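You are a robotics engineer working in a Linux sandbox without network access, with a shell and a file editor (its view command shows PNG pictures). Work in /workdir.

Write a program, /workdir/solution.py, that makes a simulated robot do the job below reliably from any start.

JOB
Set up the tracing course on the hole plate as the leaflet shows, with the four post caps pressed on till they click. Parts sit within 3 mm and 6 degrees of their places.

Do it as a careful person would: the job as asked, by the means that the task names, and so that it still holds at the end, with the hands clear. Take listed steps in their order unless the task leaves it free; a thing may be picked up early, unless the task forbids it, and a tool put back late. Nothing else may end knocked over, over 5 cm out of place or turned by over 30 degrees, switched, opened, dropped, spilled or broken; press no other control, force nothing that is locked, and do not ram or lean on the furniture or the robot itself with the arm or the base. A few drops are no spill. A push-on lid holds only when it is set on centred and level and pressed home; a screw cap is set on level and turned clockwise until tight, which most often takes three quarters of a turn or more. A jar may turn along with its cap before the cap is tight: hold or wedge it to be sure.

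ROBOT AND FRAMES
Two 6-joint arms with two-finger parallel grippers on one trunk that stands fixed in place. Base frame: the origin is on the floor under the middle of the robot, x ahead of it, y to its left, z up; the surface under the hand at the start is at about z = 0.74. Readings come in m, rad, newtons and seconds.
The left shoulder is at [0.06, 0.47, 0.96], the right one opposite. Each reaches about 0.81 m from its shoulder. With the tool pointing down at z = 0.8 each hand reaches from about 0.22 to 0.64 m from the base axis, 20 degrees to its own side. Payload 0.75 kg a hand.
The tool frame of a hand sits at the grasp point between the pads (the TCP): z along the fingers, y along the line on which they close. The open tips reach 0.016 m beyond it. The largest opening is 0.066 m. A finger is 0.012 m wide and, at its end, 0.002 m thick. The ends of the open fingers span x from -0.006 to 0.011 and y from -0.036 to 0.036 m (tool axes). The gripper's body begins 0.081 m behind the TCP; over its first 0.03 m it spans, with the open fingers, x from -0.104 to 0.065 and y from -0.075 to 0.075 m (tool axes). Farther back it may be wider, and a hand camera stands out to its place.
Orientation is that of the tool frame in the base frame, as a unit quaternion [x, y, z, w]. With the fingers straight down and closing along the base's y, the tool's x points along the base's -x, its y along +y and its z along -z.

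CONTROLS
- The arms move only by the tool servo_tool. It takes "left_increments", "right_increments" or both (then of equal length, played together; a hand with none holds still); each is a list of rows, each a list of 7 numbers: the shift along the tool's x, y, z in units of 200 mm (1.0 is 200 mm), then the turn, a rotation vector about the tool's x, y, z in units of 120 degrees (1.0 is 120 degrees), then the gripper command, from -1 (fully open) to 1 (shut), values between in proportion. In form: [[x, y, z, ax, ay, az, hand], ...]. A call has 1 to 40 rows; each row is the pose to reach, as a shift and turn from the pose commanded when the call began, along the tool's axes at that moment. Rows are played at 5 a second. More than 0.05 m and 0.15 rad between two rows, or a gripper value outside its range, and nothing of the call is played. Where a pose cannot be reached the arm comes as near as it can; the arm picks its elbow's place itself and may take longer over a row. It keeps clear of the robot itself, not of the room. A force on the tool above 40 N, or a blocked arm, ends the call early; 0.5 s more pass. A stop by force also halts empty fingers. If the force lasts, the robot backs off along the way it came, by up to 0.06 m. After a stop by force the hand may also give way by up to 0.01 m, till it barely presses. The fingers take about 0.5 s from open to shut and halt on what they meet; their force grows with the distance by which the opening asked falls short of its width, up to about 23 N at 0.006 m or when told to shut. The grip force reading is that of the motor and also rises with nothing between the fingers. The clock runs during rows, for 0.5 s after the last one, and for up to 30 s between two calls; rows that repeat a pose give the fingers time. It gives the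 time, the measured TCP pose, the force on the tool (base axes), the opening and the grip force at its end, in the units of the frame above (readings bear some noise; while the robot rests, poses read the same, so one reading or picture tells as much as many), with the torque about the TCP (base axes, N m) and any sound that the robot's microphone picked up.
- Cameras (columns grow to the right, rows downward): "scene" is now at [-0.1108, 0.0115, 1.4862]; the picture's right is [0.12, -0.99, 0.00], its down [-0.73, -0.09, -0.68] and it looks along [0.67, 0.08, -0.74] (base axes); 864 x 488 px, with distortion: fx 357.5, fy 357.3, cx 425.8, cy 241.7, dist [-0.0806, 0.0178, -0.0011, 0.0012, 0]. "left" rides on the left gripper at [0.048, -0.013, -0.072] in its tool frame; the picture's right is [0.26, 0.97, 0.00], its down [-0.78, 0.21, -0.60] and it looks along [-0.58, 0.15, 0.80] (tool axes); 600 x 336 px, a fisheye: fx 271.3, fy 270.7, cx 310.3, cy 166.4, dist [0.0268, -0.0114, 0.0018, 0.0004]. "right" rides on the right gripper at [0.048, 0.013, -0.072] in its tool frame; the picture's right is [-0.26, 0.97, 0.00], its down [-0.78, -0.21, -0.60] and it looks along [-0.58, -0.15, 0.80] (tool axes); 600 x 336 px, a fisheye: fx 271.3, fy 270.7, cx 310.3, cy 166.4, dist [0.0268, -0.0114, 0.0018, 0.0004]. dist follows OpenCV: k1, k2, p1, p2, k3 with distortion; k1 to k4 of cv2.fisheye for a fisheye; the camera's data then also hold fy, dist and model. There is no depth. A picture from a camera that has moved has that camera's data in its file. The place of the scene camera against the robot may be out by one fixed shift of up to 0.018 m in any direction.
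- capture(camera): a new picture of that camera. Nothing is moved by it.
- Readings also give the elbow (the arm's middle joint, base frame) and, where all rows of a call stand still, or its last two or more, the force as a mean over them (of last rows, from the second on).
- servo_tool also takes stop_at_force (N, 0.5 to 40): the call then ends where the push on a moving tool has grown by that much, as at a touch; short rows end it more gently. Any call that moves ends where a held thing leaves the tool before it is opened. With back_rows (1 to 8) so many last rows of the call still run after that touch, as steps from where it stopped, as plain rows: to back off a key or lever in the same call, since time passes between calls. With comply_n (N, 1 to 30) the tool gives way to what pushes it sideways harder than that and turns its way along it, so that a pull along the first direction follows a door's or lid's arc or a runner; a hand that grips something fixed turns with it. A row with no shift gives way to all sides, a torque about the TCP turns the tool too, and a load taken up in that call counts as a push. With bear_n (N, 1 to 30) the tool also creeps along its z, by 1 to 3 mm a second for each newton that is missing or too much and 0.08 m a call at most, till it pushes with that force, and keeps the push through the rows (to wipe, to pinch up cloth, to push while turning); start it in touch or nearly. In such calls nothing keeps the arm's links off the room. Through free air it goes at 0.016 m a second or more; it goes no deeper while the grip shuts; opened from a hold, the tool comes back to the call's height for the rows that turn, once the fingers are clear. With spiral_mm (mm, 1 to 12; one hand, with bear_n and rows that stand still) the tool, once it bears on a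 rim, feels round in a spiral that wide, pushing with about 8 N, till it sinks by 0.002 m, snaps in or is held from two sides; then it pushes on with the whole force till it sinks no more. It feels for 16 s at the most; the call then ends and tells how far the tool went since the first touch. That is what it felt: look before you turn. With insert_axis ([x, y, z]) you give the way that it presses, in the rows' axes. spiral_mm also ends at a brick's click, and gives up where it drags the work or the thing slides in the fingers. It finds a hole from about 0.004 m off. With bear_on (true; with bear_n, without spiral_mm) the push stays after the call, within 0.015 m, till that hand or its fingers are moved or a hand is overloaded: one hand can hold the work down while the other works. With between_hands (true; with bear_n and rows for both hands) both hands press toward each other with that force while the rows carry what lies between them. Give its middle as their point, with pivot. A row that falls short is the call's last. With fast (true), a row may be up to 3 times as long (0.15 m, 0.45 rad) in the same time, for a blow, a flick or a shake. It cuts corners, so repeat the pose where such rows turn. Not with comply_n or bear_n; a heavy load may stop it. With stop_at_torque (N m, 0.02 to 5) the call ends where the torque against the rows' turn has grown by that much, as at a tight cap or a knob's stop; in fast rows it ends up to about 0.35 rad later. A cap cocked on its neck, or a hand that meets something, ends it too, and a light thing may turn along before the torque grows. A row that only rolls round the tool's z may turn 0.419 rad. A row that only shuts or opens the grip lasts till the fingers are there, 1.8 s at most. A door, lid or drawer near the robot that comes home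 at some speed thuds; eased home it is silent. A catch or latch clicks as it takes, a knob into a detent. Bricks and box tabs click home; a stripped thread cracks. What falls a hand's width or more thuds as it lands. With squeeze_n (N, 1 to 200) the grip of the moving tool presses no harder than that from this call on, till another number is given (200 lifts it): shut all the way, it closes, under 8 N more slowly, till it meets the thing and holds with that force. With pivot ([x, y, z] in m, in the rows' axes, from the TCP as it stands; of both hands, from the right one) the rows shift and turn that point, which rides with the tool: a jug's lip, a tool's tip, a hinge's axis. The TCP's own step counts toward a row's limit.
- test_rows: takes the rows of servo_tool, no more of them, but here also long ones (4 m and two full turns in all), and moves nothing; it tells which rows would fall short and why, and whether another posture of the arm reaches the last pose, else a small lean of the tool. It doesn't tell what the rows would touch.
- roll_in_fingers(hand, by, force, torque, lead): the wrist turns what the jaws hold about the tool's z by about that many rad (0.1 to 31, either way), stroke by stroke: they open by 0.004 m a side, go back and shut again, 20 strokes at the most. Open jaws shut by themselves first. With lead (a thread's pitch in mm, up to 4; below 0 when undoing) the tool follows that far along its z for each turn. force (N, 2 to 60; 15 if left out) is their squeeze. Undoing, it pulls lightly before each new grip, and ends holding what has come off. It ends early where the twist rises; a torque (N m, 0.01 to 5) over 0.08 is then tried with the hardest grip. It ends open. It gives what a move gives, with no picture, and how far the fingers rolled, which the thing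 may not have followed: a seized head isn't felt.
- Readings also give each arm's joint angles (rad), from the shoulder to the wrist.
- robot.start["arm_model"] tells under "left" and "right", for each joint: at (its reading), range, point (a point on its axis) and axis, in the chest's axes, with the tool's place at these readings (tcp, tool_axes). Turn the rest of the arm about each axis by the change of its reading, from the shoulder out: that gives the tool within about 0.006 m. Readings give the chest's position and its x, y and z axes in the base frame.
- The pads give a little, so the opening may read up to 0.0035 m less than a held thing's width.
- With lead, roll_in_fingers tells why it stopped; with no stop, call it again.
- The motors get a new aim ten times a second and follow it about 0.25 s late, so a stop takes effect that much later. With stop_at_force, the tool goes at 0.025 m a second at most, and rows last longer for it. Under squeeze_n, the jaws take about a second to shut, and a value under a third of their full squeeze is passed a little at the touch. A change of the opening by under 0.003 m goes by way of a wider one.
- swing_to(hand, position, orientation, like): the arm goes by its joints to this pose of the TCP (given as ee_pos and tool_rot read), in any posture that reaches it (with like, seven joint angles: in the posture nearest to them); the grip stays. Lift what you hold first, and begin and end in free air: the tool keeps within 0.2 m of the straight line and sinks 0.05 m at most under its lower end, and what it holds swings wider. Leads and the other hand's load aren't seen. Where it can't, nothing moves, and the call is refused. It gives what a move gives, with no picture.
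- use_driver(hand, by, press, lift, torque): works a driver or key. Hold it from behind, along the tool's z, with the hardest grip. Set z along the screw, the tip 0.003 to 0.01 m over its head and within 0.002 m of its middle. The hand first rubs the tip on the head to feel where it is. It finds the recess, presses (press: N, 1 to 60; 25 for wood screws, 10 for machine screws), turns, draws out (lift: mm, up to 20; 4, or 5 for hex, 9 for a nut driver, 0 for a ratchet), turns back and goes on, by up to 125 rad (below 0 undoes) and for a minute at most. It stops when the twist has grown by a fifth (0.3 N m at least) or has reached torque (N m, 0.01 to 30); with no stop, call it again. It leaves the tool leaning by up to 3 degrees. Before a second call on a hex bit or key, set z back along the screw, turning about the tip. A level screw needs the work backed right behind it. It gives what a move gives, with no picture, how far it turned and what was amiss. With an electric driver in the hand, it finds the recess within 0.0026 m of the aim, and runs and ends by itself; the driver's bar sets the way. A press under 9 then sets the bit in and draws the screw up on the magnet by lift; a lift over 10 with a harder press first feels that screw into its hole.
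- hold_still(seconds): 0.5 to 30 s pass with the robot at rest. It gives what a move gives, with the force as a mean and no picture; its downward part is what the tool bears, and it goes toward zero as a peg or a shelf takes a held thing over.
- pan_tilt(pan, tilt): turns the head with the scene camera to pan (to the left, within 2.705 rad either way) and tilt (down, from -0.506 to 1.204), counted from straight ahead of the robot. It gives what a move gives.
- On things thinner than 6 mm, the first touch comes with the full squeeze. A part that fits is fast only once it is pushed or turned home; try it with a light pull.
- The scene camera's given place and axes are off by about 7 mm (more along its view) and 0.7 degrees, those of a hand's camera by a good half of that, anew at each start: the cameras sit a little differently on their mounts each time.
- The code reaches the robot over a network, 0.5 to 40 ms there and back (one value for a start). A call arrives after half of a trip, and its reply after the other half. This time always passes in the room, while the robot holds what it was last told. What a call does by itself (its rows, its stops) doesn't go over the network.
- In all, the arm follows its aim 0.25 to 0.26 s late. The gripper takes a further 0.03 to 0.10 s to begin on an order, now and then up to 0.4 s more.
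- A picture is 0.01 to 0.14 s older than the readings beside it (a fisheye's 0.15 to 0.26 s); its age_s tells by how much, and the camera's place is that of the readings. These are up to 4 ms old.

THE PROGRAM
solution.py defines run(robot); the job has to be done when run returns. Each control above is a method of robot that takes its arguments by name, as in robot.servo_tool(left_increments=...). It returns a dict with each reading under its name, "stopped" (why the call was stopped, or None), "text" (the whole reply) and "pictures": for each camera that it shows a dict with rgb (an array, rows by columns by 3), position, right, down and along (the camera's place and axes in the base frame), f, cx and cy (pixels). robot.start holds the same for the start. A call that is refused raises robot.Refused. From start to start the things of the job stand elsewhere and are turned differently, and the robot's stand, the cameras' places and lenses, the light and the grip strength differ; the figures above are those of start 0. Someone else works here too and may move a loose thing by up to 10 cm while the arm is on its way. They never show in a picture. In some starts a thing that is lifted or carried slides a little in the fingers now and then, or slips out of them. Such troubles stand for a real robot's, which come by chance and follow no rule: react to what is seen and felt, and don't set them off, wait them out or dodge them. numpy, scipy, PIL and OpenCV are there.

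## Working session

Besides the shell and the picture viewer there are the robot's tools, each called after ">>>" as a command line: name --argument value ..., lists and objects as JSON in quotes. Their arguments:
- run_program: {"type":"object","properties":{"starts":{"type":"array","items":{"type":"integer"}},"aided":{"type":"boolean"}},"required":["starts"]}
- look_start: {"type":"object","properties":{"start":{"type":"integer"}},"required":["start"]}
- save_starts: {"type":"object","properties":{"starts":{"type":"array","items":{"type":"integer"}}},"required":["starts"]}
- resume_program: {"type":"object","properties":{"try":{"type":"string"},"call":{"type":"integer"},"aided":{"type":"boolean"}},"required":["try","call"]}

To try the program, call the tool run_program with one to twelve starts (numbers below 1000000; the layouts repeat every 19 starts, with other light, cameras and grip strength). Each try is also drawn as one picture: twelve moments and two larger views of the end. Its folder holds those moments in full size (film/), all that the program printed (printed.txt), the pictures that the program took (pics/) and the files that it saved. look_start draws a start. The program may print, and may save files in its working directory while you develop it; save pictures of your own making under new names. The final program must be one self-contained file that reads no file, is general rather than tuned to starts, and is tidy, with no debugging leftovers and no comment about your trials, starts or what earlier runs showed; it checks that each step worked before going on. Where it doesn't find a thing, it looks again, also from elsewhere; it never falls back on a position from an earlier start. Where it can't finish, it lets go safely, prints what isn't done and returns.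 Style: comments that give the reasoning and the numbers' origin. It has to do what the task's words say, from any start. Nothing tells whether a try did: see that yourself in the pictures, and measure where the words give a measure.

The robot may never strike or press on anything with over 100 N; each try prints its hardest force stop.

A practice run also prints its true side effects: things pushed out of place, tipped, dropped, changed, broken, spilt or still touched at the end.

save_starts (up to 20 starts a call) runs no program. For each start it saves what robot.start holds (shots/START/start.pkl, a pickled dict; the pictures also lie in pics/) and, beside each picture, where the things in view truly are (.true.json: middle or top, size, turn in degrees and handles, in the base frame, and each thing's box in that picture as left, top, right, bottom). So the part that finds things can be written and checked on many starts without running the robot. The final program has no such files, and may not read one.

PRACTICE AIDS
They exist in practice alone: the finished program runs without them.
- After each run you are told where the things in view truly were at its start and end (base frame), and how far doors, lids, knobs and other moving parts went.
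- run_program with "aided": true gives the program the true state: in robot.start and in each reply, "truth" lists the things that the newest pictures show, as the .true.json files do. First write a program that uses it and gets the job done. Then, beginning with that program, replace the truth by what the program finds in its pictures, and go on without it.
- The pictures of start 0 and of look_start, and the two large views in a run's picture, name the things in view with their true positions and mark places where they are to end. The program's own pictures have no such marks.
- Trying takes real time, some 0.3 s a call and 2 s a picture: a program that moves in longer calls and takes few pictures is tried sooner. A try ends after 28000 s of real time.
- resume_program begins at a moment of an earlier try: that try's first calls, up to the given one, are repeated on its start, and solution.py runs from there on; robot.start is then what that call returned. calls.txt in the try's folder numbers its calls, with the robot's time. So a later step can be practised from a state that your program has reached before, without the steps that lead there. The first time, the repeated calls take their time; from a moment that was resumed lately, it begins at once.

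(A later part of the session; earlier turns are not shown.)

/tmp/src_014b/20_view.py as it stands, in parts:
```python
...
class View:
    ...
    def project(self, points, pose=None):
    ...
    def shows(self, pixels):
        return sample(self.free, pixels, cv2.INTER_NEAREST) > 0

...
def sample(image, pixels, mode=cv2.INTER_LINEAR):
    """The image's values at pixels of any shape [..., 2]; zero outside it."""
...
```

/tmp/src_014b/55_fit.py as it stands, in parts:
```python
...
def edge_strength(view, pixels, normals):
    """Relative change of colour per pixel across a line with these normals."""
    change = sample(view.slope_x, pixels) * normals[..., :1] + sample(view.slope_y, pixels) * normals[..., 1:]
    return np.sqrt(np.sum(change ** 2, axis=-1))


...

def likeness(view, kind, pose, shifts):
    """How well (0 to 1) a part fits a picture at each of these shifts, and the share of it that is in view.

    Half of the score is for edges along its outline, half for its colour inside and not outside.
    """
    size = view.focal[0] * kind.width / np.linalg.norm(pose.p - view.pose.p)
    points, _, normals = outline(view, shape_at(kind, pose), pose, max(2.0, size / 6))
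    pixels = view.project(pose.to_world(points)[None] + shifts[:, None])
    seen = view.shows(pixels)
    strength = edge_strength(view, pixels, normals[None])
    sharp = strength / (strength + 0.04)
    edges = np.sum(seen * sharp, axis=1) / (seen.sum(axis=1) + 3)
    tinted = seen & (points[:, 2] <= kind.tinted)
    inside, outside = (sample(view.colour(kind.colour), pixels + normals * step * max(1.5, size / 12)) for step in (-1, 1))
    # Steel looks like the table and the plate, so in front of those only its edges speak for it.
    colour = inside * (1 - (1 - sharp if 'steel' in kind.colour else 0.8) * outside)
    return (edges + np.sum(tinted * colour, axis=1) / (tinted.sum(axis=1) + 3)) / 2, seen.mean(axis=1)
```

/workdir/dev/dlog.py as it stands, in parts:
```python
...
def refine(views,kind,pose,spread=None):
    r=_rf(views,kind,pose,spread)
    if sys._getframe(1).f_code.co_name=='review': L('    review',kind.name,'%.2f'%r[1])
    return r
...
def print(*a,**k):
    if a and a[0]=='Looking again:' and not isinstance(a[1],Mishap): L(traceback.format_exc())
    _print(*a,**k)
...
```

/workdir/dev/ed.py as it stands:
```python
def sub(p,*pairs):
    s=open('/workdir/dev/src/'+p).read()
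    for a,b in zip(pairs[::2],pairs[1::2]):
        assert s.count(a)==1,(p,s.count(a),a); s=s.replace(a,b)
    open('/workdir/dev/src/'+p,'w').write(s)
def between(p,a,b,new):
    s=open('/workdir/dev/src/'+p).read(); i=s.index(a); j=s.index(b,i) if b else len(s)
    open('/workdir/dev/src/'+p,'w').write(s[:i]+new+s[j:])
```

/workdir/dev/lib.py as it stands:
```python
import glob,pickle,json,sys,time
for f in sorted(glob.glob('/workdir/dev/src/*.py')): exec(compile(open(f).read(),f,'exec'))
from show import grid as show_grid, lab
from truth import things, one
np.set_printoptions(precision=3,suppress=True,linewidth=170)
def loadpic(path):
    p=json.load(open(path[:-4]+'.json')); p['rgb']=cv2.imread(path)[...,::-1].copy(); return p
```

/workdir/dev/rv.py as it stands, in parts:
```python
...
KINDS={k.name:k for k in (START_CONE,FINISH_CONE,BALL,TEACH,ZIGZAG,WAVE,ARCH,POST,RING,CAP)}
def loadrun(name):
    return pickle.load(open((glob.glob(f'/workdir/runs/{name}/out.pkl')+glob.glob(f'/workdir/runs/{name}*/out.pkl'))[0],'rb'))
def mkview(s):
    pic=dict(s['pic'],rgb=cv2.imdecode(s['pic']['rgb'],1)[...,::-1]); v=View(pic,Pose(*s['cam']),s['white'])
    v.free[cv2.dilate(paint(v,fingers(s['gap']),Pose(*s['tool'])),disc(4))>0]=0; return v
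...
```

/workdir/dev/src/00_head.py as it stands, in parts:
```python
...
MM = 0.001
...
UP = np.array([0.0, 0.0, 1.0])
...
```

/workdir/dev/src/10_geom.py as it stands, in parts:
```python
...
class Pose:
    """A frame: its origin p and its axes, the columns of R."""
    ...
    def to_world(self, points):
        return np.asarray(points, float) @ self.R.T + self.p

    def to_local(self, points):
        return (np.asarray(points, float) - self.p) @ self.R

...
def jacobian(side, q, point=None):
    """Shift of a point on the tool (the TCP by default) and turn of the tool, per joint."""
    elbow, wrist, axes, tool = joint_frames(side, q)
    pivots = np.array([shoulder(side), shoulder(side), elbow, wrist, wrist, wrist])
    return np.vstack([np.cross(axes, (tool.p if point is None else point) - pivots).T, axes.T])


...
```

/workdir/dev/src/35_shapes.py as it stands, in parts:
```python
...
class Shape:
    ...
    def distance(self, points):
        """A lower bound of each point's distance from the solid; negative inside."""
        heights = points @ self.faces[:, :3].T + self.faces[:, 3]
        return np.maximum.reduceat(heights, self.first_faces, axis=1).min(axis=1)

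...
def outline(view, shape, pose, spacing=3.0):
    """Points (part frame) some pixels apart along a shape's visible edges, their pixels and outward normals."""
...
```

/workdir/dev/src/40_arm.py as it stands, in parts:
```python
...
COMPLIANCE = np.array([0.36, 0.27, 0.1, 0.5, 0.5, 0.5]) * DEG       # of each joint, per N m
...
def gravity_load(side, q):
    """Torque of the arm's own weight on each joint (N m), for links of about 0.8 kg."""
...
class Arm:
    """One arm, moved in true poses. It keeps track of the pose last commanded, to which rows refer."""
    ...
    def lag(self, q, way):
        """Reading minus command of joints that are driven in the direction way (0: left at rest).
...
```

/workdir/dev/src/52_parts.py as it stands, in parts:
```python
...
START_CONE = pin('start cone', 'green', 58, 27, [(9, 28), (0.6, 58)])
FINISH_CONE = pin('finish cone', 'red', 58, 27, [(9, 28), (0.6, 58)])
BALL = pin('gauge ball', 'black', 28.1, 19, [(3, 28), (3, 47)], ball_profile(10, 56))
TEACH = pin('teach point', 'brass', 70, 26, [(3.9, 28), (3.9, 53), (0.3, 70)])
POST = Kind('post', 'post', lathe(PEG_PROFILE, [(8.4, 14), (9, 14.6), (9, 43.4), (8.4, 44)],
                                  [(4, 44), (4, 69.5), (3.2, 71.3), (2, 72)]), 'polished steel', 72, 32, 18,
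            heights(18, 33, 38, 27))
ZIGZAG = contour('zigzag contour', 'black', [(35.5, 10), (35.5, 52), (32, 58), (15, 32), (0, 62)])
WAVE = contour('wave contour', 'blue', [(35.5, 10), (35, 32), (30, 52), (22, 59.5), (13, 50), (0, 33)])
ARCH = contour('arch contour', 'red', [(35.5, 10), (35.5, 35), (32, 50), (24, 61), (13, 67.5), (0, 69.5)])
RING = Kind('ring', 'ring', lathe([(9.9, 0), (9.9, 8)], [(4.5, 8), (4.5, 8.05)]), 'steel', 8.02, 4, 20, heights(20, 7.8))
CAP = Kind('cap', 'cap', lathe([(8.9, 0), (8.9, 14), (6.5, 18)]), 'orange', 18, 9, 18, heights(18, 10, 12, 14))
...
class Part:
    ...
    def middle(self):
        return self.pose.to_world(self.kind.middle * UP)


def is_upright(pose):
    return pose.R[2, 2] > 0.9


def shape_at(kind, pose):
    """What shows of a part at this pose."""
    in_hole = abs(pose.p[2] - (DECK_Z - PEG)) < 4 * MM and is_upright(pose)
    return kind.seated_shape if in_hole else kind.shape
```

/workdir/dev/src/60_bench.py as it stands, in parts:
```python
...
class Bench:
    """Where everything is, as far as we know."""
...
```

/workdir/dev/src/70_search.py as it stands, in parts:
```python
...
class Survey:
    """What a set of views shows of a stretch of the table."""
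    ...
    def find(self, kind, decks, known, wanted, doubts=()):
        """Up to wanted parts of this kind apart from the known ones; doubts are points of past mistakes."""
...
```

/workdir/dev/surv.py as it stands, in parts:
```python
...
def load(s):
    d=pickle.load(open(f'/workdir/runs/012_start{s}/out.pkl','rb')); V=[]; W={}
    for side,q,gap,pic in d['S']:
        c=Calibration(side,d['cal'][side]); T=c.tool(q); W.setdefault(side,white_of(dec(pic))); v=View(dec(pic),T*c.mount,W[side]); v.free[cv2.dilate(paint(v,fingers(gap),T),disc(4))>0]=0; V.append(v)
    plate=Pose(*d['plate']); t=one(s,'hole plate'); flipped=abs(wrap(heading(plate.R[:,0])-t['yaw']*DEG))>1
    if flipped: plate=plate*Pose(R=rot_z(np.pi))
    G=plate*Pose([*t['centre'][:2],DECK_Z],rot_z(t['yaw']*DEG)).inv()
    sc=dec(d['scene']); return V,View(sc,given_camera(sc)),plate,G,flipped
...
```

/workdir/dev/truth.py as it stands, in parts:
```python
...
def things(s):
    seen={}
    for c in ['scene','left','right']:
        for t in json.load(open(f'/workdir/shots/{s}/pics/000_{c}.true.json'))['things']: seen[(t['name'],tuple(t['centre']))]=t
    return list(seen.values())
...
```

```bash
cd /workdir/runs; for s in 020_*; do echo $s $(grep -c MISHAP $s/log.txt) $(tail -1 $s/log.txt); grep MISHAP $s/log.txt | sort | uniq -c | sort -rn | head -5; done; sed -n 1,70p 020_start3/log.txt | cut -c1-260
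```

```text
020_start0 1 end t=1476 real 2207 cpu 148
      1 !! MISHAP the post is not between the fingers
020_start1 6 end t=2072 real 3021 cpu 210
      3 !! MISHAP the wave contour is not between the fingers
      1 !! MISHAP there is no way to bring the ring at E1
      1 !! MISHAP the gauge ball does not go in
      1 !! MISHAP the finish cone is not between the fingers
020_start16 12 end t=2712 real 3879 cpu 272
      4 !! MISHAP the arch contour is not between the fingers
      3 !! MISHAP the wave contour is not between the fingers
      2 !! MISHAP the zigzag contour is not between the fingers
      2 !! MISHAP the post is not between the fingers
      1 !! MISHAP the start cone is not between the fingers
020_start2 9 end t=1255 real 1799 cpu 192
      3 !! MISHAP the post is not where it was
      3 !! MISHAP the post is not between the fingers
      2 !! MISHAP the gauge ball is not between the fingers
      1 !! MISHAP the right arm was stopped: stopped in row 1 (right hand): the force on the tool passed its limit at 40 N (the readings are from after the stop); the commanded pose is now the measured one
020_start3 2 end t=1385 real 2086 cpu 132
      1 !! MISHAP the post is not between the fingers
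      1 !! MISHAP the finish cone is not between the fingers
020_start5 5 end t=1686 real 2414 cpu 139
      2 !! MISHAP the post is not between the fingers
      1 !! MISHAP the zigzag contour is not between the fingers
      1 !! MISHAP the wave contour is not between the fingers
      1 !! MISHAP the cap is not between the fingers
020_start6 4 end t=1579 real 2258 cpu 145
      2 !! MISHAP the arch contour is not between the fingers
      1 !! MISHAP the start cone is not between the fingers
      1 !! MISHAP the cap is not between the fingers
020_start8 6 end t=2183 real 3115 cpu 231
      2 !! MISHAP the wave contour is not between the fingers
      2 !! MISHAP the post is not between the fingers
      1 !! MISHAP the start cone is not between the fingers
      1 !! MISHAP the gauge ball is not between the fingers
left [ 0.2  0.1 -0.  -1.2  1.9 -1.3] [ 3.3 -2.4 -2.7] [-0.1 -0.3  0.  -0.  -0.  -0. ]
right [-1.3 -0.4  0.2  3.7  1.9 -1.4] [-0.9 -4.3  4. ] [-0.1 -0.1  0.   0.  -0.  -0.1]
    #30 plate (array([-0.4,  0.2]), -0.04, 18)
    #29 plate (array([-0.1,  0.4]), 0.03, 11)
    #22 plate (array([0.5, 0.6]), 0.04, 15)
    #31 plate (array([-0.7, -0.1]), -0.01, 21)
survey #32 plate [392.5 -52.6 762. ] 164.7 front 0.233 back 0.632 boards [([429.0, -328.1], 0), ([477.6, 214.1], 9)]
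    arch c [513, 219, 769]; wave c [567, 227, 769]; zigzag [458, 211, 770]; start  [612, -493, 741]; finish [606, -215, 741]; gauge  [531, -530, 740]; teach  [370, -516, 740]; cap [349, -403, 761]; cap [349, -302, 762]; cap [349, -352, 762]; cap [349, -253, 76
t=127 start cone at A2 right tilt 20 pad [ 0.  0. 23.] cost 0.0 from [ 612 -493  740] to [494 -60 748] q [-1 42 85 -5 33 13] [43 49 69  1 42 -2] open [34. 34.]
    #32 spot [ 1.5 -0.6  0. ] [0. 0. 0.] 0.69
      settle rot [ 0.1 -0.4  0.2] -0.9,-0.7,-0.6|-0 0.6,1.6,-0.5|-0 0.8,-0.7,-0.3|0 -1.2,0.6,-1.3|-0 -0.5,0.1,-1.0|0 0.4,-1.1,-0.8|0 0.4,-0.3,-0.9|-0
    #33 spot [-0.6  0.1  0.6] [0. 0. 0.] 0.69
    #34 inhand [-2.1 -0.2  3.1] [-0.7 -1.1 -0. ] 0.75 gap 18.6
    #34 plate (array([ 0.9, -0.2]), 0.1, 8)
      settle rot [-0.4  0.1 -0.3] 0.8,0.7,1.2|1 -1.0,-1.6,-2.2|-1 -0.5,1.1,-2.6|-0 0.8,-0.1,-4.2|-0 -0.8,-1.4,-4.9|-0 -0.3,0.5,-4.8|-0 -0.4,-0.6,-5.3|-1
    #35 inhand [-0.1 -0.3  0.7] [-0.4 -1.5 -0. ] 0.69 gap 18.6
    #35 seat [ 0.1 -0.3  0.3] holes 2 nb None
      settle rot [ 0.3  0.6 -0.1] 1.8,1.1,3.0|2 -0.2,-0.6,-0.6|-0 -0.8,-1.3,-2.2|-1 -0.1,-0.8,-2.9|-0 0.2,-0.7,-2.8|0 0.2,-0.6,-2.9|0 0.3,-0.7,-2.9|-0
      thread aim [0. 0. 8.] got [-0.9 -0.6  6.4] sink 14.0 rot [ 0.9  0.2 -0.1] F [-4 -4  3] 0.4,-0.7,3.9|2 -0.2,-1.1,-1.6|2
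      press aim [-0.9 -0.6 -2.5] got [-0.5 -0.8  5.3] sink 14.0 rot [0.8 0.1 0.1] F [-6 -5 10] 0.4,0.3,7.8|5
    #36 plate (array([-0. ,  0.4]), -0.03, 7)
    #36 seat [-0.1 -0.2  0.4] holes 7 nb None
    #36 check [0.1 0.1 0. ] [0.  0.2 0. ] 0.66
t=223 finish cone at F3 right tilt 20 pad [ 0.  0. 23.] cost 0.0 from [ 606 -215  740] to [292 -45 748] q [24 51 67  3 42 -7] [ 61  31 105   3  24  -7] open [34. 34.]
    #37 spot [ 1.8  0.4 -0. ] [0. 0. 0.] 0.67
      settle rot [ 0.1  0.1 -0. ] 1.3,-0.7,0.0|-0 -2.5,-0.3,-2.8|-1 0.6,1.0,-1.8|0 0.7,0.1,-2.5|-0 0.4,-0.6,-2.9|-0 -0.9,0.4,-3.3|-0 -0.1,-1.0,-4.2|-0
    #38 spot [-1.3 -1.   1.4] [0. 0. 0.] 0.70
      settle rot [ 0.  -0.4 -0. ] 0.1,0.2,0.8|0 -1.0,0.5,-2.4|-1 0.6,-0.6,-2.5|-0 -1.0,-0.2,-4.0|-0 -1.3,-0.2,-4.2|0 -0.8,-0.6,-4.2|0 1.5,0.2,-3.4|0
    #39 spot [-0.5 -0.4  0.1] [0. 0. 0.] 0.71
      settle rot [-0.3  0.7  0.3] 1.5,-0.2,0.6|0 -1.8,0.1,-2.1|-1 0.0,0.6,-1.7|0 -0.7,-1.0,-2.4|-0 1.2,0.3,-1.5|0 -0.2,0.6,-2.4|-0 -2.3,-0.9,-3.4|-0
    #40 spot [ 0.1  0.  -0. ] [0. 0. 0.] 0.70
      settle rot [-0.  -0.2  0.3] -1.4,-1.2,-3.7|-2 -0.0,-0.2,-4.7|-1
    #41 spot [-0.3 -0.  -0.1] [0. 0. 0.] 0.71
!! MISHAP the finish cone is not between the fingers
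    #56 plate (array([-0.4, -0.1]), -0.07, 12)
    #57 plate (array([-0.7, -0.7]), -0.08, 12)
    #55 plate (array([-0.3,  0.5]), 0.04, 10)
    #48 plate (array([-1.1,  0.1]), -0.05, 9)
survey #58 plate [392.9 -52.5 762. ] 164.7 front 0.233 back 0.626 boards [([428.9, -328.0], 0), ([477.7, 214.2], 9)]
    arch c [513, 219, 770]; wave c [567, 228, 769]; zigzag [459, 211, 769]; finish [606, -214, 742]; gauge  [531, -531, 741]; teach  [370, -515, 740]; cap [349, -403, 762]; cap [349, -303, 762]; cap [349, -353, 762]; cap [349, -252, 762]; post [509, -253, 748]
t=318 finish cone at F3 right tilt 5 pad [ 0.  0. 23.] cost 0.3 from [ 606 -214  740] to [291 -45 748] q [ 24  64  38   2  73 -26] [61 38 90  0 48 -4] open [34. 34.]
    #58 spot [0.6 0.6 0. ] [0. 0. 0.] 0.62
      settle rot [ 0.3  0.4 -0. ] -1.5,-1.0,-1.5|0 -1.3,0.5,-2.4|-2 0.3,0.6,-6.8|-1 -0.6,-0.8,-4.0|1 0.4,-0.7,-6.1|-1 -2.4,-1.5,-12.5|-0 -1.7,0.5,-11.2|0
    #59 spot [-0.1 -1.   1.4] [0. 0. 0.] 0.70
      settle rot [-0.1  0.3 -0. ] 0.7,-0.0,-0.2|-4 -0.2,0.8,-1.9|-0 -0.1,-1.1,-3.2|-0 -0.5,-1.3,-5.3|0 -0.2,0.5,-5.4|-0 0.0,-0.6,-5.4|-0 -0.0,-0.8,-5.4|0
    #60 spot [-0.2  0.2  0.3] [0. 0. 0.] 0.72
    #61 spot [-0.2 -0.2  0.1] [0. 0. 0.] 0.70
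    #62 inhand [-0.8 -0.2 -0. ] [-0.3  2.  -0. ] 0.71 gap 18.7
    #62 plate (array([-0.9, -0.2]), -0.01, 14)
    #63 inhand [-0.4  0.3  0.1] [0.5 0.6 0. ] 0.66 gap 18.7
    #63 seat [ 1.3 -0.4 -0.3] holes 8 nb None
      settle rot [-0.2  0.3 -0.2] -0.2,-0.8,0.0|0 -0.2,-0.9,-0.5|-0 0.9,1.4,-0.5|-0 -0.4,-0.3,-0.9|-0 -0.3,-0.4,-1.0|-0 0.1,-0.7,-1.0|0 -0.7,1.3,-1.0|0
      thread aim [0. 0. 8.] got [ 1.9  0.5 14.2] sink 14.0 rot [ 0.2  0.  -0.1] F [-2 -3  7] 0.3,1.9,6.3|3 0.4,1.9,6.2|8
    #64 inhand [ 0.1  0.1 -0.1] [0.1 0.1 0. ] 0.68 gap 18.7
    #64 seat [ 1.4 -0.4 -0.2] holes 8 nb None
      settle rot [-0.1  0.1 -0.2] 0.4,0.5,-0.3|0 -0.2,-0.9,-1.4|-1 -0.9,-0.6,-2.1|-1 -0.4,0.2,-2.0|0 0.2,0.0,-2.1|0
      thread aim [-0.3 -0.   8. ] got [ 1.5 -0.5 13.9] sink 14.0 rot [ 0.  -0.2  0.1] F [-3 -3  9] 1.3,1.3,6.0|4 1.2,1.4,5.9|8
    #65 inhand [ 0.1 -0.   0. ] [-0.  -0.2  0. ] 0.68 gap 18.7
    #65 seat [ 1.2 -0.4 -0.4] holes 10 nb None
      settle rot [ 0.   0.2 -0. ] -1.2,-2.2,-2.5|-2 0.0,1.0,-2.3|-0 -0.4,-1.0,-2.2|0 1.8,0.6,-2.1|-0 -0.1,0.1,-2.4|-0
      thread aim [-0.6  0.1  8. ] got [-0.7  0.1  8.3] sink 14.0 rot [0.4 0.2 0.2] F [-1 -3  2] -0.2,-0.3,3.5|2 -0.2,-0.1,0.3|2
      press aim [-0.7  0.1 -2.5] got [-0.1  0.   0.2] sink 14.0 rot [0.7 0.4 0.3] F [-4 -6 15] -0.1,0.2,6.2|3 0.1,-0.0,3.2|6 0.3,0.5,2.7|10
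    #66 plate (array([ 0.7, -0.3]), 0.05, 14)
    #66 seat [ 0.4  0.1 -0.6] holes 14 nb None
    #66 check [-0.   0.1 -1.1] [-0.3  0.2  0. ] 0.59
t=396 gauge ball at D3 right tilt 20 pad [ 0.  0. 23.] cost 0.0 from [ 531 -531  740] to [368 -67 748] q [ -7  31 107  -3  22   6] [52 35 98  2 27 -4] open [34. 34.]
    #67 spot [ 1.8 -0.6  0.1] [0. 0. 0.] 0.70
      settle rot [0.1 0.4 0.3] 2.1,0.4,2.2|2 0.7,-1.0,-0.3|-1 0.0,0.3,-1.4|-1
    #68 spot [-1.2  0.2  1.9] [0. 0. 0.] 0.71
    #69 spot [-0.4 -0.2  0.4] [0. 0. 0.] 0.73
```

```bash
cd /workdir/dev; ls /tmp/l1.pkl /tmp/l2.pkl; cat > t_l2.py <<'E'
import pickle,numpy as np
np.set_printoptions(precision=2,suppress=True,linewidth=200)
O=pickle.load(open('/tmp/l1.pkl','rb'))+pickle.load(open('/tmp/l2.pkl','rb'))
for k in sorted({o[2] for o in O}):
    P=np.array([o[5] for o in O if o[2]==k and o[3]]); N=np.array([o[5] for o in O if o[2]==k and not o[3]])
    print(k,len(P),len(N))
    for nm,f in (('old',lambda F:F[:,0]),('edge',lambda F:F[:,3]),('half',lambda F:(F[:,3]+F[:,9])/2),('.7/.3',lambda F:.7*F[:,3]+.3*F[:,9]),('geo',lambda F:F[:,3]*(0.5+0.5*F[:,8]))):
        print('   %6s'%nm,'pos',np.percentile(f(P),[0,3,10,50]),'neg',np.percentile(f(N),[50,90,97,100]))
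E
python3 t_l2.py; ls /workdir/runs | cut -c1-3 | uniq -c | tr '\n' ' '; ls /workdir/runs/014_start10 /workdir/runs/020_start3; cat truth.py
```

```text
/tmp/l1.pkl
/tmp/l2.pkl
arch contour 16 28
      old pos [0.5  0.53 0.57 0.72] neg [0.25 0.5  0.54 0.57]
     edge pos [0.7  0.71 0.73 0.77] neg [0.17 0.42 0.52 0.67]
     half pos [0.54 0.57 0.62 0.72] neg [0.15 0.43 0.49 0.52]
    .7/.3 pos [0.62 0.65 0.69 0.74] neg [0.17 0.46 0.48 0.48]
      geo pos [0.5  0.54 0.58 0.67] neg [0.1  0.34 0.38 0.38]
cap 48 80
      old pos [0.52 0.56 0.63 0.73] neg [0.17 0.31 0.55 0.74]
     edge pos [0.63 0.72 0.78 0.82] neg [0.15 0.35 0.69 0.82]
     half pos [0.5  0.6  0.66 0.79] neg [0.09 0.2  0.56 0.82]
    .7/.3 pos [0.55 0.67 0.72 0.8 ] neg [0.12 0.26 0.61 0.82]
      geo pos [0.43 0.56 0.61 0.73] neg [0.08 0.19 0.52 0.75]
finish cone 13 24
      old pos [0.66 0.66 0.67 0.68] neg [0.2  0.3  0.39 0.56]
     edge pos [0.64 0.64 0.65 0.79] neg [0.09 0.23 0.31 0.45]
     half pos [0.63 0.64 0.66 0.71] neg [0.1 0.2 0.3 0.5]
    .7/.3 pos [0.64 0.65 0.67 0.74] neg [0.11 0.2  0.3  0.48]
      geo pos [0.56 0.58 0.61 0.69] neg [0.06 0.13 0.24 0.43]
gauge ball 44 70
      old pos [0.49 0.55 0.62 0.72] neg [0.2  0.3  0.34 0.4 ]
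     edge pos [0.28 0.36 0.57 0.71] neg [0.07 0.2  0.26 0.3 ]
     half pos [0.37 0.44 0.59 0.7 ] neg [0.09 0.16 0.19 0.21]
    .7/.3 pos [0.33 0.41 0.59 0.71] neg [0.08 0.18 0.21 0.22]
      geo pos [0.23 0.29 0.52 0.66] neg [0.04 0.12 0.15 0.15]
post 141 227
      old pos [0.38 0.43 0.51 0.59] neg [0.33 0.43 0.47 0.61]
     edge pos [0.2  0.43 0.57 0.71] neg [0.12 0.28 0.36 0.7 ]
     half pos [0.24 0.36 0.46 0.54] neg [0.21 0.29 0.34 0.59]
    .7/.3 pos [0.22 0.39 0.5  0.6 ] neg [0.18 0.29 0.35 0.64]
      geo pos [0.15 0.36 0.46 0.57] neg [0.09 0.22 0.28 0.65]
ring 66 102
      old pos [0.53 0.57 0.66 0.77] neg [0.24 0.43 0.55 0.6 ]
     edge pos [0.33 0.55 0.64 0.81] neg [0.1  0.27 0.41 0.65]
     half pos [0.27 0.42 0.47 0.73] neg [0.13 0.25 0.32 0.4 ]
    .7/.3 pos [0.29 0.49 0.57 0.75] neg [0.11 0.25 0.36 0.49]
      geo pos [0.31 0.51 0.59 0.75] neg [0.07 0.23 0.36 0.54]
start cone 10 16
      old pos [0.64 0.65 0.67 0.7 ] neg [0.18 0.34 0.42 0.45]
     edge pos [0.66 0.67 0.69 0.75] neg [0.12 0.3  0.34 0.35]
     half pos [0.67 0.67 0.69 0.72] neg [0.11 0.24 0.35 0.39]
    .7/.3 pos [0.67 0.67 0.69 0.75] neg [0.1  0.26 0.35 0.38]
      geo pos [0.6  0.61 0.64 0.7 ] neg [0.06 0.19 0.27 0.3 ]
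teach point 7 9
      old pos [0.56 0.56 0.58 0.66] neg [0.21 0.24 0.26 0.26]
     edge pos [0.59 0.62 0.68 0.81] neg [0.09 0.16 0.16 0.16]
     half pos [0.53 0.54 0.58 0.66] neg [0.09 0.15 0.18 0.19]
    .7/.3 pos [0.55 0.57 0.62 0.71] neg [0.1  0.14 0.16 0.17]
      geo pos [0.47 0.5  0.55 0.65] neg [0.06 0.08 0.09 0.1 ]
wave contour 14 20
      old pos [0.52 0.54 0.57 0.67] neg [0.27 0.47 0.58 0.58]
     edge pos [0.65 0.66 0.67 0.74] neg [0.38 0.53 0.54 0.56]
     half pos [0.55 0.56 0.58 0.66] neg [0.27 0.41 0.5  0.52]
    .7/.3 pos [0.62 0.63 0.64 0.68] neg [0.32 0.45 0.48 0.49]
      geo pos [0.51 0.52 0.52 0.58] neg [0.23 0.35 0.38 0.39]
zigzag contour 41 51
      old pos [0.47 0.5  0.53 0.69] neg [0.3  0.55 0.64 0.69]
     edge pos [0.57 0.57 0.59 0.71] neg [0.3  0.42 0.49 0.54]
     half pos [0.46 0.48 0.54 0.67] neg [0.24 0.46 0.54 0.59]
    .7/.3 pos [0.52 0.53 0.56 0.68] neg [0.24 0.42 0.51 0.55]
      geo pos [0.44 0.45 0.48 0.59] neg [0.17 0.34 0.4  0.44]
      1 002       1 003       1 004       1 005       1 006       1 007       1 008       1 009       1 010       1 011      10 012       1 013       6 014       2 015       2 016       2 017       1 018       1 019       8 020 /workdir/runs/014_start10:
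calls.txt
film
film.png
log.txt
out.pkl
pics
printed.txt
solution.py

/workdir/runs/020_start3:
calls.txt
film
film.png
log.txt
out.pkl
pics
printed.txt
solution.py
import json,numpy as np
def things(s):
    seen={}
    for c in ['scene','left','right']:
        for t in json.load(open(f'/workdir/shots/{s}/pics/000_{c}.true.json'))['things']: seen[(t['name'],tuple(t['centre']))]=t
    return list(seen.values())
def one(s,n): return [t for t in things(s) if t['name']==n][0]
```

```bash
cd /workdir/dev; cp -r src /tmp/src_020; cat > e1.py <<'E'
from ed import *
between('55_fit.py','def likeness',None,'''def likeness(view, kind, pose, shifts):
    """How well (0 to 1) a part fits a picture at each of these shifts, and the share of it that is in view.

    Most of the score is for edges that run along its outline; edges that cross it count against it,
    so clutter scores nothing. The rest is for its colour inside and not outside.
    """
    size = view.focal[0] * kind.width / np.linalg.norm(pose.p - view.pose.p)
    points, _, normals = outline(view, shape_at(kind, pose), pose, max(2.0, size / 6))
    pixels = view.project(pose.to_world(points)[None] + shifts[:, None])
    seen = view.shows(pixels)
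    across, along = (edge_strength(view, pixels, way[None]) ** 2 for way in (normals, normals[:, ::-1] * [1, -1]))
    sharp = (across - along) / (across + along + 0.012 ** 2)        # 0.012: about the pictures' grain
    edges = np.sum(seen * sharp, axis=1) / (seen.sum(axis=1) + 3)
    tinted = seen & (points[:, 2] <= kind.tinted)
    inside, outside = (sample(view.colour(kind.colour), pixels + normals * step * max(1.5, size / 12)) for step in (-1, 1))
    # Steel looks like the table and the plate, so in front of those only its edges speak for it.
    colour = inside * (1 - (1 - np.maximum(sharp, 0) if 'steel' in kind.colour else 0.8) * outside)
    colour = np.sum(tinted * colour, axis=1) / (tinted.sum(axis=1) + 3)
    return 0.65 * edges + 0.35 * colour, seen.mean(axis=1)
''')
E
python3 e1.py; cat > t_sv.py <<'E'
from rv import *
import lib
lib.FOUND=0.2; lib.SURE=0.0
for name in sys.argv[1:]:
    name,_,ev=name.partition(':'); d=loadrun(name); e=d['events'][int(ev or 0)]
    views=[mkview(s) for s in d['shots'][e['n']-16:e['n']]]
    sv=Survey(views,(0.17,0.76),(-0.66,0.52)); b=Bench(Pose(*e['plate'])); b.boards=[Pose(*x) for x in e['boards']]
    parts=[Part(KINDS[p[0]],Pose(*p[1])) for p in e['parts']]; out=[]
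    for kind in (ARCH,WAVE,ZIGZAG,START_CONE,FINISH_CONE,BALL,TEACH,CAP,POST,RING):
        mine=[p for p,r in zip(parts,e['parts']) if p.kind is kind and r[2] is None]
        pos=['%.2f'%refine(views,kind,p.pose)[1] for p in mine]
        lib.SURE=2
        neg=sv.find(kind,b.decks,[p for p in parts if p.kind is kind],2)
        def near(p):
            o=min(parts,key=lambda o:np.linalg.norm(o.middle-p.middle)); return o.kind.name[:4] if o.kind.shape.distance(o.pose.to_local([p.middle]))[0]<3*MM else str((p.middle[:2]/MM).round().astype(int)).replace(' ',',')
        out.append(f"{kind.name[:4]} {' '.join(pos)} |"+' '.join('%.2f%s%s'%(refine(views,kind,p.pose)[1],'' if is_upright(p.pose) else 'L',near(p)) for p in neg if refine(views,kind,p.pose)[1]>0.33))
    print(name,'; '.join(out),flush=True)
E
export OMP_NUM_THREADS=1; (time python3 t_sv.py 020_start0 020_start1 020_start2 020_start3 020_start2:-1 014_start4 014_start18 > /tmp/a.txt 2>&1 &  python3 t_sv.py 020_start5 020_start6 020_start8 020_start16 020_start2:-2 014_start10 020_start1:-2 > /tmp/b.txt 2>&1; wait); cat /tmp/a.txt /tmp/b.txt
```

```text
020_start0 arch 0.57 |; wave 0.60 |; zigz 0.64 |0.35[,187,-153]; star 0.60 |; fini 0.65 |; gaug 0.65 |0.35[,185,-210] 0.36L[,187,-171]; teac 0.61 |; cap 0.75 0.73 0.69 0.70 |; post 0.60 0.54 0.53 0.53 |0.53L[,202,-103] 0.43teac; ring 0.77 0.70 |0.35cap
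020_start1 arch 0.62 |; wave 0.63 |; zigz 0.64 |; star 0.63 |; fini 0.61 |; gaug 0.61 |; teac 0.59 |; cap 0.68 0.69 0.65 0.65 |; post 0.54 0.57 0.49 0.47 |0.56L[,198,-128] 0.45L[,251,-499]; ring 0.78 0.75 |0.39cap 0.36cap
020_start2 arch 0.65 |; wave 0.50 |; zigz 0.65 |; star 0.57 |; fini 0.64 |; gaug 0.60 |; teac 0.58 |; cap 0.72 0.72 0.68 0.69 |; post 0.57 0.52 0.49 0.52 |0.46[346,306] 0.39L[,512,-624]; ring 0.84 0.81 |0.37cap
020_start3 arch 0.63 |; wave 0.63 |; zigz 0.67 |0.36[218,,93]; star 0.68 |; fini 0.64 |; gaug 0.72 |0.37L[,542,-535]; teac 0.61 |; cap 0.77 0.74 0.73 0.73 |; post 0.61 0.57 0.55 0.52 |0.55teac 0.40L[,518,-119]; ring 0.79 0.77 |0.59L[,219,-488] 0.40cap
020_start2 arch 0.71 |; wave 0.48 |; zigz  |; star  |; fini  |; gaug  |; teac  |; cap 0.72 0.72 0.69 0.70 |; post 0.50 0.51 0.38 0.51 |0.41L[,460,-625] 0.40L[693,473]; ring 0.83 0.80 |0.37cap
014_start4 arch 0.61 |; wave 0.53 |; zigz 0.61 |0.33[179,,26]; star 0.61 |; fini 0.63 |0.44[,277,-373]; gaug 0.68 |; teac 0.57 |; cap 0.72 0.73 0.68 0.68 |; post 0.54 0.55 0.50 0.51 |0.45[342,325] 0.42teac; ring 0.83 0.79 |0.58L[,231,-471] 0.39cap
014_start18 arch 0.63 |; wave 0.64 |; zigz 0.64 |; star 0.64 |; fini 0.64 |; gaug 0.62 |0.37[248,379] 0.36[,183,-210]; teac 0.59 |; cap 0.75 0.74 0.73 0.60 |; post 0.56 0.58 0.55 0.60 |0.52L[,222,-492] 0.43L[164,253]; ring 0.75 0.77 |0.39cap 0.37cap
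020_start5 arch 0.69 |; wave 0.58 |; zigz 0.69 |; star 0.68 |; fini 0.69 |; gaug 0.59 |0.36[,185,-182]; teac 0.64 |0.47L[,685,-316]; cap 0.71 0.72 0.70 0.70 |; post 0.57 0.59 0.55 0.51 |0.52L[,199,-104] 0.41L[682,474]; ring 0.82 0.75 |0.69L[494,314] 0.64L[439,310]
020_start6 arch 0.63 |; wave 0.66 |; zigz 0.68 |; star 0.59 |; fini 0.70 |; gaug 0.63 |0.38L[722,526]; teac 0.57 |; cap 0.71 0.71 0.68 0.70 |; post 0.56 0.55 0.51 0.53 |0.43L[,222,-507] 0.41L[294,-53]; ring 0.79 0.77 |0.52L[,230,-504] 0.40cap
020_start8 arch 0.67 |; wave 0.60 |; zigz 0.65 |; star 0.59 |; fini 0.64 |; gaug 0.59 |0.34L[716,465]; teac 0.61 |; cap 0.74 0.73 0.70 0.71 |; post 0.58 0.55 0.53 0.52 |0.54L[,199,-100] 0.41teac; ring 0.80 0.79 |0.34cap
020_start16 arch 0.58 |; wave 0.58 |; zigz 0.62 |; star 0.64 |; fini 0.68 |; gaug 0.58 |; teac 0.60 |; cap 0.77 0.76 0.76 0.73 |; post 0.64 0.64 0.59 0.57 |0.52L[,231,-490] 0.42L[671,465]; ring 0.72 0.69 |0.39cap 0.37cap
020_start2 arch 0.65 |; wave 0.57 |; zigz 0.66 |; star  |; fini  |0.39[488,-82]; gaug  |; teac  |; cap 0.66 0.67 0.69 0.67 |; post 0.58 0.60 0.35 0.56 |0.42L[393,-22] 0.40L[504,262]; ring 0.79 0.81 |0.36cap 0.38teac
014_start10 arch 0.53 |; wave 0.58 |; zigz 0.64 |; star 0.58 |; fini 0.65 |; gaug 0.65 |; teac 0.60 |0.34L[,683,-292]; cap 0.74 0.73 0.68 0.68 |; post 0.59 0.55 0.55 0.53 |0.43L[319,-36] 0.42teac; ring 0.81 0.72 |0.38cap 0.33cap
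020_start1 arch  |; wave  |; zigz  |0.41[158,,,3]; star  |; fini  |; gaug  |; teac  |; cap 0.71 0.70 0.71 0.74 |; post  |0.49L[,185,-141] 0.36[177,223]; ring 0.80 |0.63L[,275,-524] 0.57L[264,338]
real	3m42.890s
user	3m37.006s
sys	0m1.928s
```

```bash
cd /workdir/dev; cat > t_mv.py <<'E'
from rv import *
for name in sys.argv[1:]:
    try: d=loadrun(name); e=d['events'][0]
    except Exception as x: print(name,'--'); continue
    S=int(name.split('start')[1]); T=things(S); out=[]
    for t in T:
        c=np.array(t['centre']); ks=[k for k in KINDS if k.split()[0] in t['name']]
        if 'plate' in t['name']: dd=np.linalg.norm(e['plate'][0][:2]-c[:2])
        elif 'board' in t['name']: dd=min(np.linalg.norm(b[0][:2]-c[:2]) for b in e['boards'])
        elif ks:
            ps=[Part(KINDS[p[0]],Pose(*p[1])) for p in e['parts'] if p[0] in ks]
            dd=min([np.linalg.norm(p.pose.to_world(p.kind.height/2*UP)[:2]-c[:2]) for p in ps] or [9])
        else: continue
        if dd>0.008: out.append((t['name'],round(dd*1000)))
    print(name,len(T),out)
print([t['name'] for t in T])
E
python3 t_mv.py $(ls /workdir/runs | grep -E '^0(14|20)')
```

```text
014_start0 16 []
014_start1 16 []
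014_start10 16 []
014_start18 16 []
014_start2 16 [('start cone', 10), ('gauge ball', 9), ('teach point', 11), ('finish cone', 8), ('course post', 9), ('course post', 11), ('course post', 11), ('course post', 11), ('post cap', 8), ('post cap', 8)]
014_start4 16 []
020_start0 16 []
020_start1 16 []
020_start16 16 [('start cone', 9), ('finish cone', 9), ('course post', 8), ('course post', 8), ('course post', 9)]
020_start2 16 [('start cone', 11), ('gauge ball', 9), ('teach point', 11), ('finish cone', 8), ('course post', 9), ('course post', 11), ('course post', 11), ('course post', 11), ('post cap', 9), ('post cap', 8)]
020_start3 16 []
020_start5 16 [('wave contour', 8), ('zigzag contour', 8), ('spacer ring', 9)]
020_start6 16 []
020_start8 16 [('post cap', 8)]
['hole plate', 'start cone', 'gauge ball', 'teach point', 'finish cone', 'course post', 'course post', 'course post', 'course post', 'wave contour', 'zigzag contour', 'arch contour', 'spacer ring', 'spacer ring', 'post cap', 'post cap']
```

```bash
cd /workdir/dev; cat > t_n2.py <<'E'
from rv import *
rows=[]
class A: pass
for name in sys.argv[1:]:
    N=loadrun(name)['nudges']
    for k,n in enumerate(N):
        side,who,q,c,way,m,drop,force,F=n
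        if who!='settle' or drop<2*MM: continue
        a=A(); a.side=side; ex=q-c-Arm.lag(a,q,way); J=jacobian(side,q)
        rows.append([ex[1]/(COMPLIANCE[1]*J[2,1]),q[2],gravity_load(side,q)[1],int(name.split('start')[1]),side=='left',J[2,1]])
R=np.array(rows); print(len(R),R[:,0].mean(),R[:,0].std())
for lo,hi in ((.4,.7),(.7,.9),(.9,1.3),(1.3,1.7),(1.7,3)):
    r=R[(R[:,1]>=lo)&(R[:,1]<hi)]; print(lo,hi,len(r),r[:,0].mean().round(2),r[:,0].std().round(2))
for s in np.unique(R[:,3]):
    for l in (0,1):
        r=R[(R[:,3]==s)&(R[:,4]==l)]; print(s,l,len(r),r[:,0].mean().round(2),r[:,0].std().round(2),end=' | ')
E
python3 t_n2.py $(ls /workdir/runs | grep -E '^020'); grep -h -A14 "gauge ball at" ../runs/020_start1/log.txt | cut -c1-230 | head -60
```

```text
778 0.3905515028175104 3.101389924370812
0.4 0.7 84 0.26 3.95
0.7 0.9 131 -0.33 1.5
0.9 1.3 201 0.87 3.13
1.3 1.7 181 -0.12 1.15
1.7 3 181 0.95 4.36
0.0 0 65 -0.38 1.63 | 0.0 1 28 -0.11 1.73 | 1.0 0 108 1.49 4.12 | 1.0 1 23 0.45 1.39 | 2.0 0 41 2.46 8.25 | 2.0 1 0 nan nan | 3.0 0 65 0.18 1.5 | 3.0 1 18 1.77 2.5 | 5.0 0 61 -0.36 1.13 | 5.0 1 27 -0.15 1.3 | 6.0 0 73 0.06 1.39 | 6.0 1 15 -0.86 1.49 | 8.0 0 86 -0.56 1.46 | 8.0 1 28 -0.46 1.37 | 16.0 0 74 -0.36 0.91 | 16.0 1 66 2.09 3.71 | t=394 gauge ball at D3 right tilt 52 pad [ 0.   0.  25.5] cost 5.3 from [ 303 -323  750] to [458 -41 748] q [ 21  41 101  12  75  12] [ 63  64  53 -55  74 112] open [34. 34.]
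    #66 spot [ 2.5  2.1 -0.1] [ 0.   0.  -2.3] 0.54
      settle rot [0.1 0.2 0.3] 0.6,0.4,-0.0|1 -1.4,-0.6,-0.2|-3 -1.2,-0.5,-0.5|-1 -1.2,-0.5,-0.5|0 -1.2,-0.5,-0.5|0 -1.1,-0.4,-0.5|0 -1.0,-0.4,-0.6|1
    #67 spot [-0.2 -1.  -0.5] [0.  0.1 0.1] 0.48
    #68 inhand [ 1.9  0.8 -2.4] [ 0.4 -0.1 -0. ] 0.48 gap 18.6
    #68 plate (array([-0.8, -0.3]), 0.06, 12)
      settle rot [ 2.2  6.4 -0.1] 3.0,0.9,10.6|5 3.6,1.0,10.5|4 6.2,0.9,9.8|3 9.4,-3.1,8.1|3 7.6,-3.7,0.3|0 2.8,-0.6,-5.1|1 3.0,-0.6,-5.2|-0
    #69 inhand [-0.4  0.6  0.3] [ 0.8 -0.1 -0. ] 0.27 gap 18.4
    #69 seat [ 1.4 -0.7 -0.6] holes 6 nb None
      settle rot [-0.3  1.   0.3] 1.7,0.8,4.6|1 2.1,1.1,4.3|1 2.0,0.8,4.2|1 2.1,0.6,4.1|2 2.2,0.6,4.0|2 2.4,0.5,4.0|2 2.6,-0.1,3.7|2
      thread aim [0. 0. 8.] got [ 2.4  1.  20.5] sink 14.0 rot [-0.3  1.  -0.1] F [-3 -5 22] 2.6,-0.2,12.5|4
    #70 inhand [ 1.4 -0.2 -2.8] [0.1 0.  0. ] 0.30 gap 18.4
    #70 seat [ 1.  -0.9 -0.4] holes 8 nb [ 0.2 -0.3  0.2]
      settle rot [-0.2  0.2  0.2] 0.5,-0.3,1.9|2 0.7,-0.3,1.9|0 0.8,-0.0,1.7|1 0.9,-0.1,1.7|1 1.2,0.1,1.8|1 1.2,0.1,1.7|1 1.3,0.1,1.7|1
      thread aim [0. 0. 8.] got [ 1.   0.6 18.7] sink 14.0 rot [-0.5  0.2  0.2] F [-1 -4 15] 1.3,0.2,10.6|3 1.2,0.1,10.7|5
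--
t=583 gauge ball at D3 left tilt 52 pad [ 0.  0. 23.] cost 1.6 from [322 124 750] to [457 -41 748] q [ 36  31 125  88  30  43] [  40   60   62   67   47 -101] open [34. 34.]
    #100 spot [-1.2  0.4 -0.1] [-0.   0.   0.7] 0.74
    #101 spot [ 0.4 -0.7  0. ] [ 0.3 -0.   0.1] 0.60
    #102 inhand [-0.1 -0.2  0. ] [-0.7  1.2 -0. ] 0.74 gap 18.1
    #102 plate (array([-1. ,  1.4]), 0.35, 13)
      settle rot [0.3 0.2 0.6] -0.6,-0.3,0.5|-0 0.7,0.2,-1.1|-1 -1.1,0.7,-1.7|-0 0.9,-0.8,-0.9|-1 0.8,0.7,-2.3|-0 -0.2,-0.5,-0.9|1 0.8,0.1,-1.6|0
    #103 inhand [ 0.  -0.1 -0. ] [-0.1  0.1  0. ] 0.73 gap 18.1
    #103 seat [-0.2 -2.8 -0.7] holes 10 nb [ 0.1 -0.2 -0. ]
      settle rot [ 0.  -0.8 -0.4] 0.4,0.2,0.5|-0 1.1,0.1,0.6|0 0.7,-1.1,1.5|0 0.4,0.2,-0.6|-0 -0.9,0.3,-2.6|-2 0.5,0.4,-2.7|0 0.0,-0.2,-2.7|-1
      thread aim [0. 0. 8.] got [-0.2 -0.   7.3] sink 14.0 rot [ 0.2 -0.2  0.1] F [-6  4  4] 0.2,-0.1,3.6|0 0.4,-0.1,1.6|1 0.0,0.2,-0.7|1
      press aim [-0.2 -0.  -2.5] got [0.5 0.3 0. ] sink 14.0 rot [-0.  -0.8  0.3] F [-6  5 10] 0.0,-0.2,5.3|2 -0.1,-0.6,2.6|3 0.1,-0.7,2.5|5
    #104 plate (array([ 0.3, -0.3]), 0.14, 12)
    #104 seat [-0.2 -1.9 -1. ] holes 12 nb [-0.1 -0.2  0. ]
    #104 check [0.2 0.  0.1] [0.  0.1 0. ] 0.74
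t=693 teach point at C2 right tilt 15 pad [ 0.  0. 23.] cost 0.1 from [ 657 -472  740] to [412 -75 748] q [ -2  54  61   7  52 -26] [48 40 87  2 38 -7] open [34. 34.]/workdir/dev/t_n2.py:16: RuntimeWarning: Mean of empty slice.
  r=R[(R[:,3]==s)&(R[:,4]==l)]; print(s,l,len(r),r[:,0].mean().round(2),r[:,0].std().round(2),end=' | ')
numpy/_core/_methods.py:144: RuntimeWarning: invalid value encountered in scalar divide
  ret = ret.dtype.type(ret / rcount)
numpy/_core/_methods.py:222: RuntimeWarning: Degrees of freedom <= 0 for slice
  ret = _var(a, axis=axis, dtype=dtype, out=out, ddof=ddof,
numpy/_core/_methods.py:180: RuntimeWarning: invalid value encountered in divide
  arrmean = um.true_divide(arrmean, div, out=arrmean,
numpy/_core/_methods.py:214: RuntimeWarning: invalid value encountered in scalar divide
  ret = ret.dtype.type(ret / rcount)
```

```bash
cd /workdir/dev; python3 rv.py 020_start1 66 67 68 69 70 71 p; grep -B12 "t=394 gauge" ../runs/020_start1/log.txt | grep -E "^t=|check" | cut -c1-200; sed -n '/t=394 gauge/,/t=583/p' ../runs/020_start1/log.txt | grep -E "^t=|MISH|>>|^survey|^    arch" | cut -c1-250
```

```text
    #65 check [ 0.2 -0.1  0. ] [ 0.1  0.2 -0. ] 0.67
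t=394 gauge ball at D3 right tilt 52 pad [ 0.   0.  25.5] cost 5.3 from [ 303 -323  750] to [458 -41 748] q [ 21  41 101  12  75  12] [ 63  64  53 -55  74 112] open [34. 34.]
t=394 gauge ball at D3 right tilt 52 pad [ 0.   0.  25.5] cost 5.3 from [ 303 -323  750] to [458 -41 748] q [ 21  41 101  12  75  12] [ 63  64  53 -55  74 112] open [34. 34.]
!! MISHAP the gauge ball does not go in
survey #96 plate [434.6 -58.9 762. ] -7.0 front 0.288 back 0.677 boards [([489.5, 177.1], -1), ([497.7, -382.9], 2)]
    arch c [525, 177, 768]; wave c [580, 176, 769]; zigzag [471, 178, 769]; cap [417, -460, 762]; cap [416, -411, 761]; cap [413, -360, 762]; cap [412, -312, 762]; post [570, -306, 749]; post [577, -455, 747]; ring [401, 144, 762]; ring [402, 214, 76
t=606 stage gauge ball right tilt -120 pad [ 0.  0. 23.] cost 3.7 from [ 365 -321  750] to [322 121 750] q [ 21  37 104  10  68  13] [ 63  63  50  20  42 141] open [34. 34.]
t=583 gauge ball at D3 left tilt 52 pad [ 0.  0. 23.] cost 1.6 from [322 124 750] to [457 -41 748] q [ 36  31 125  88  30  43] [  40   60   62   67   47 -101] open [34. 34.]
```

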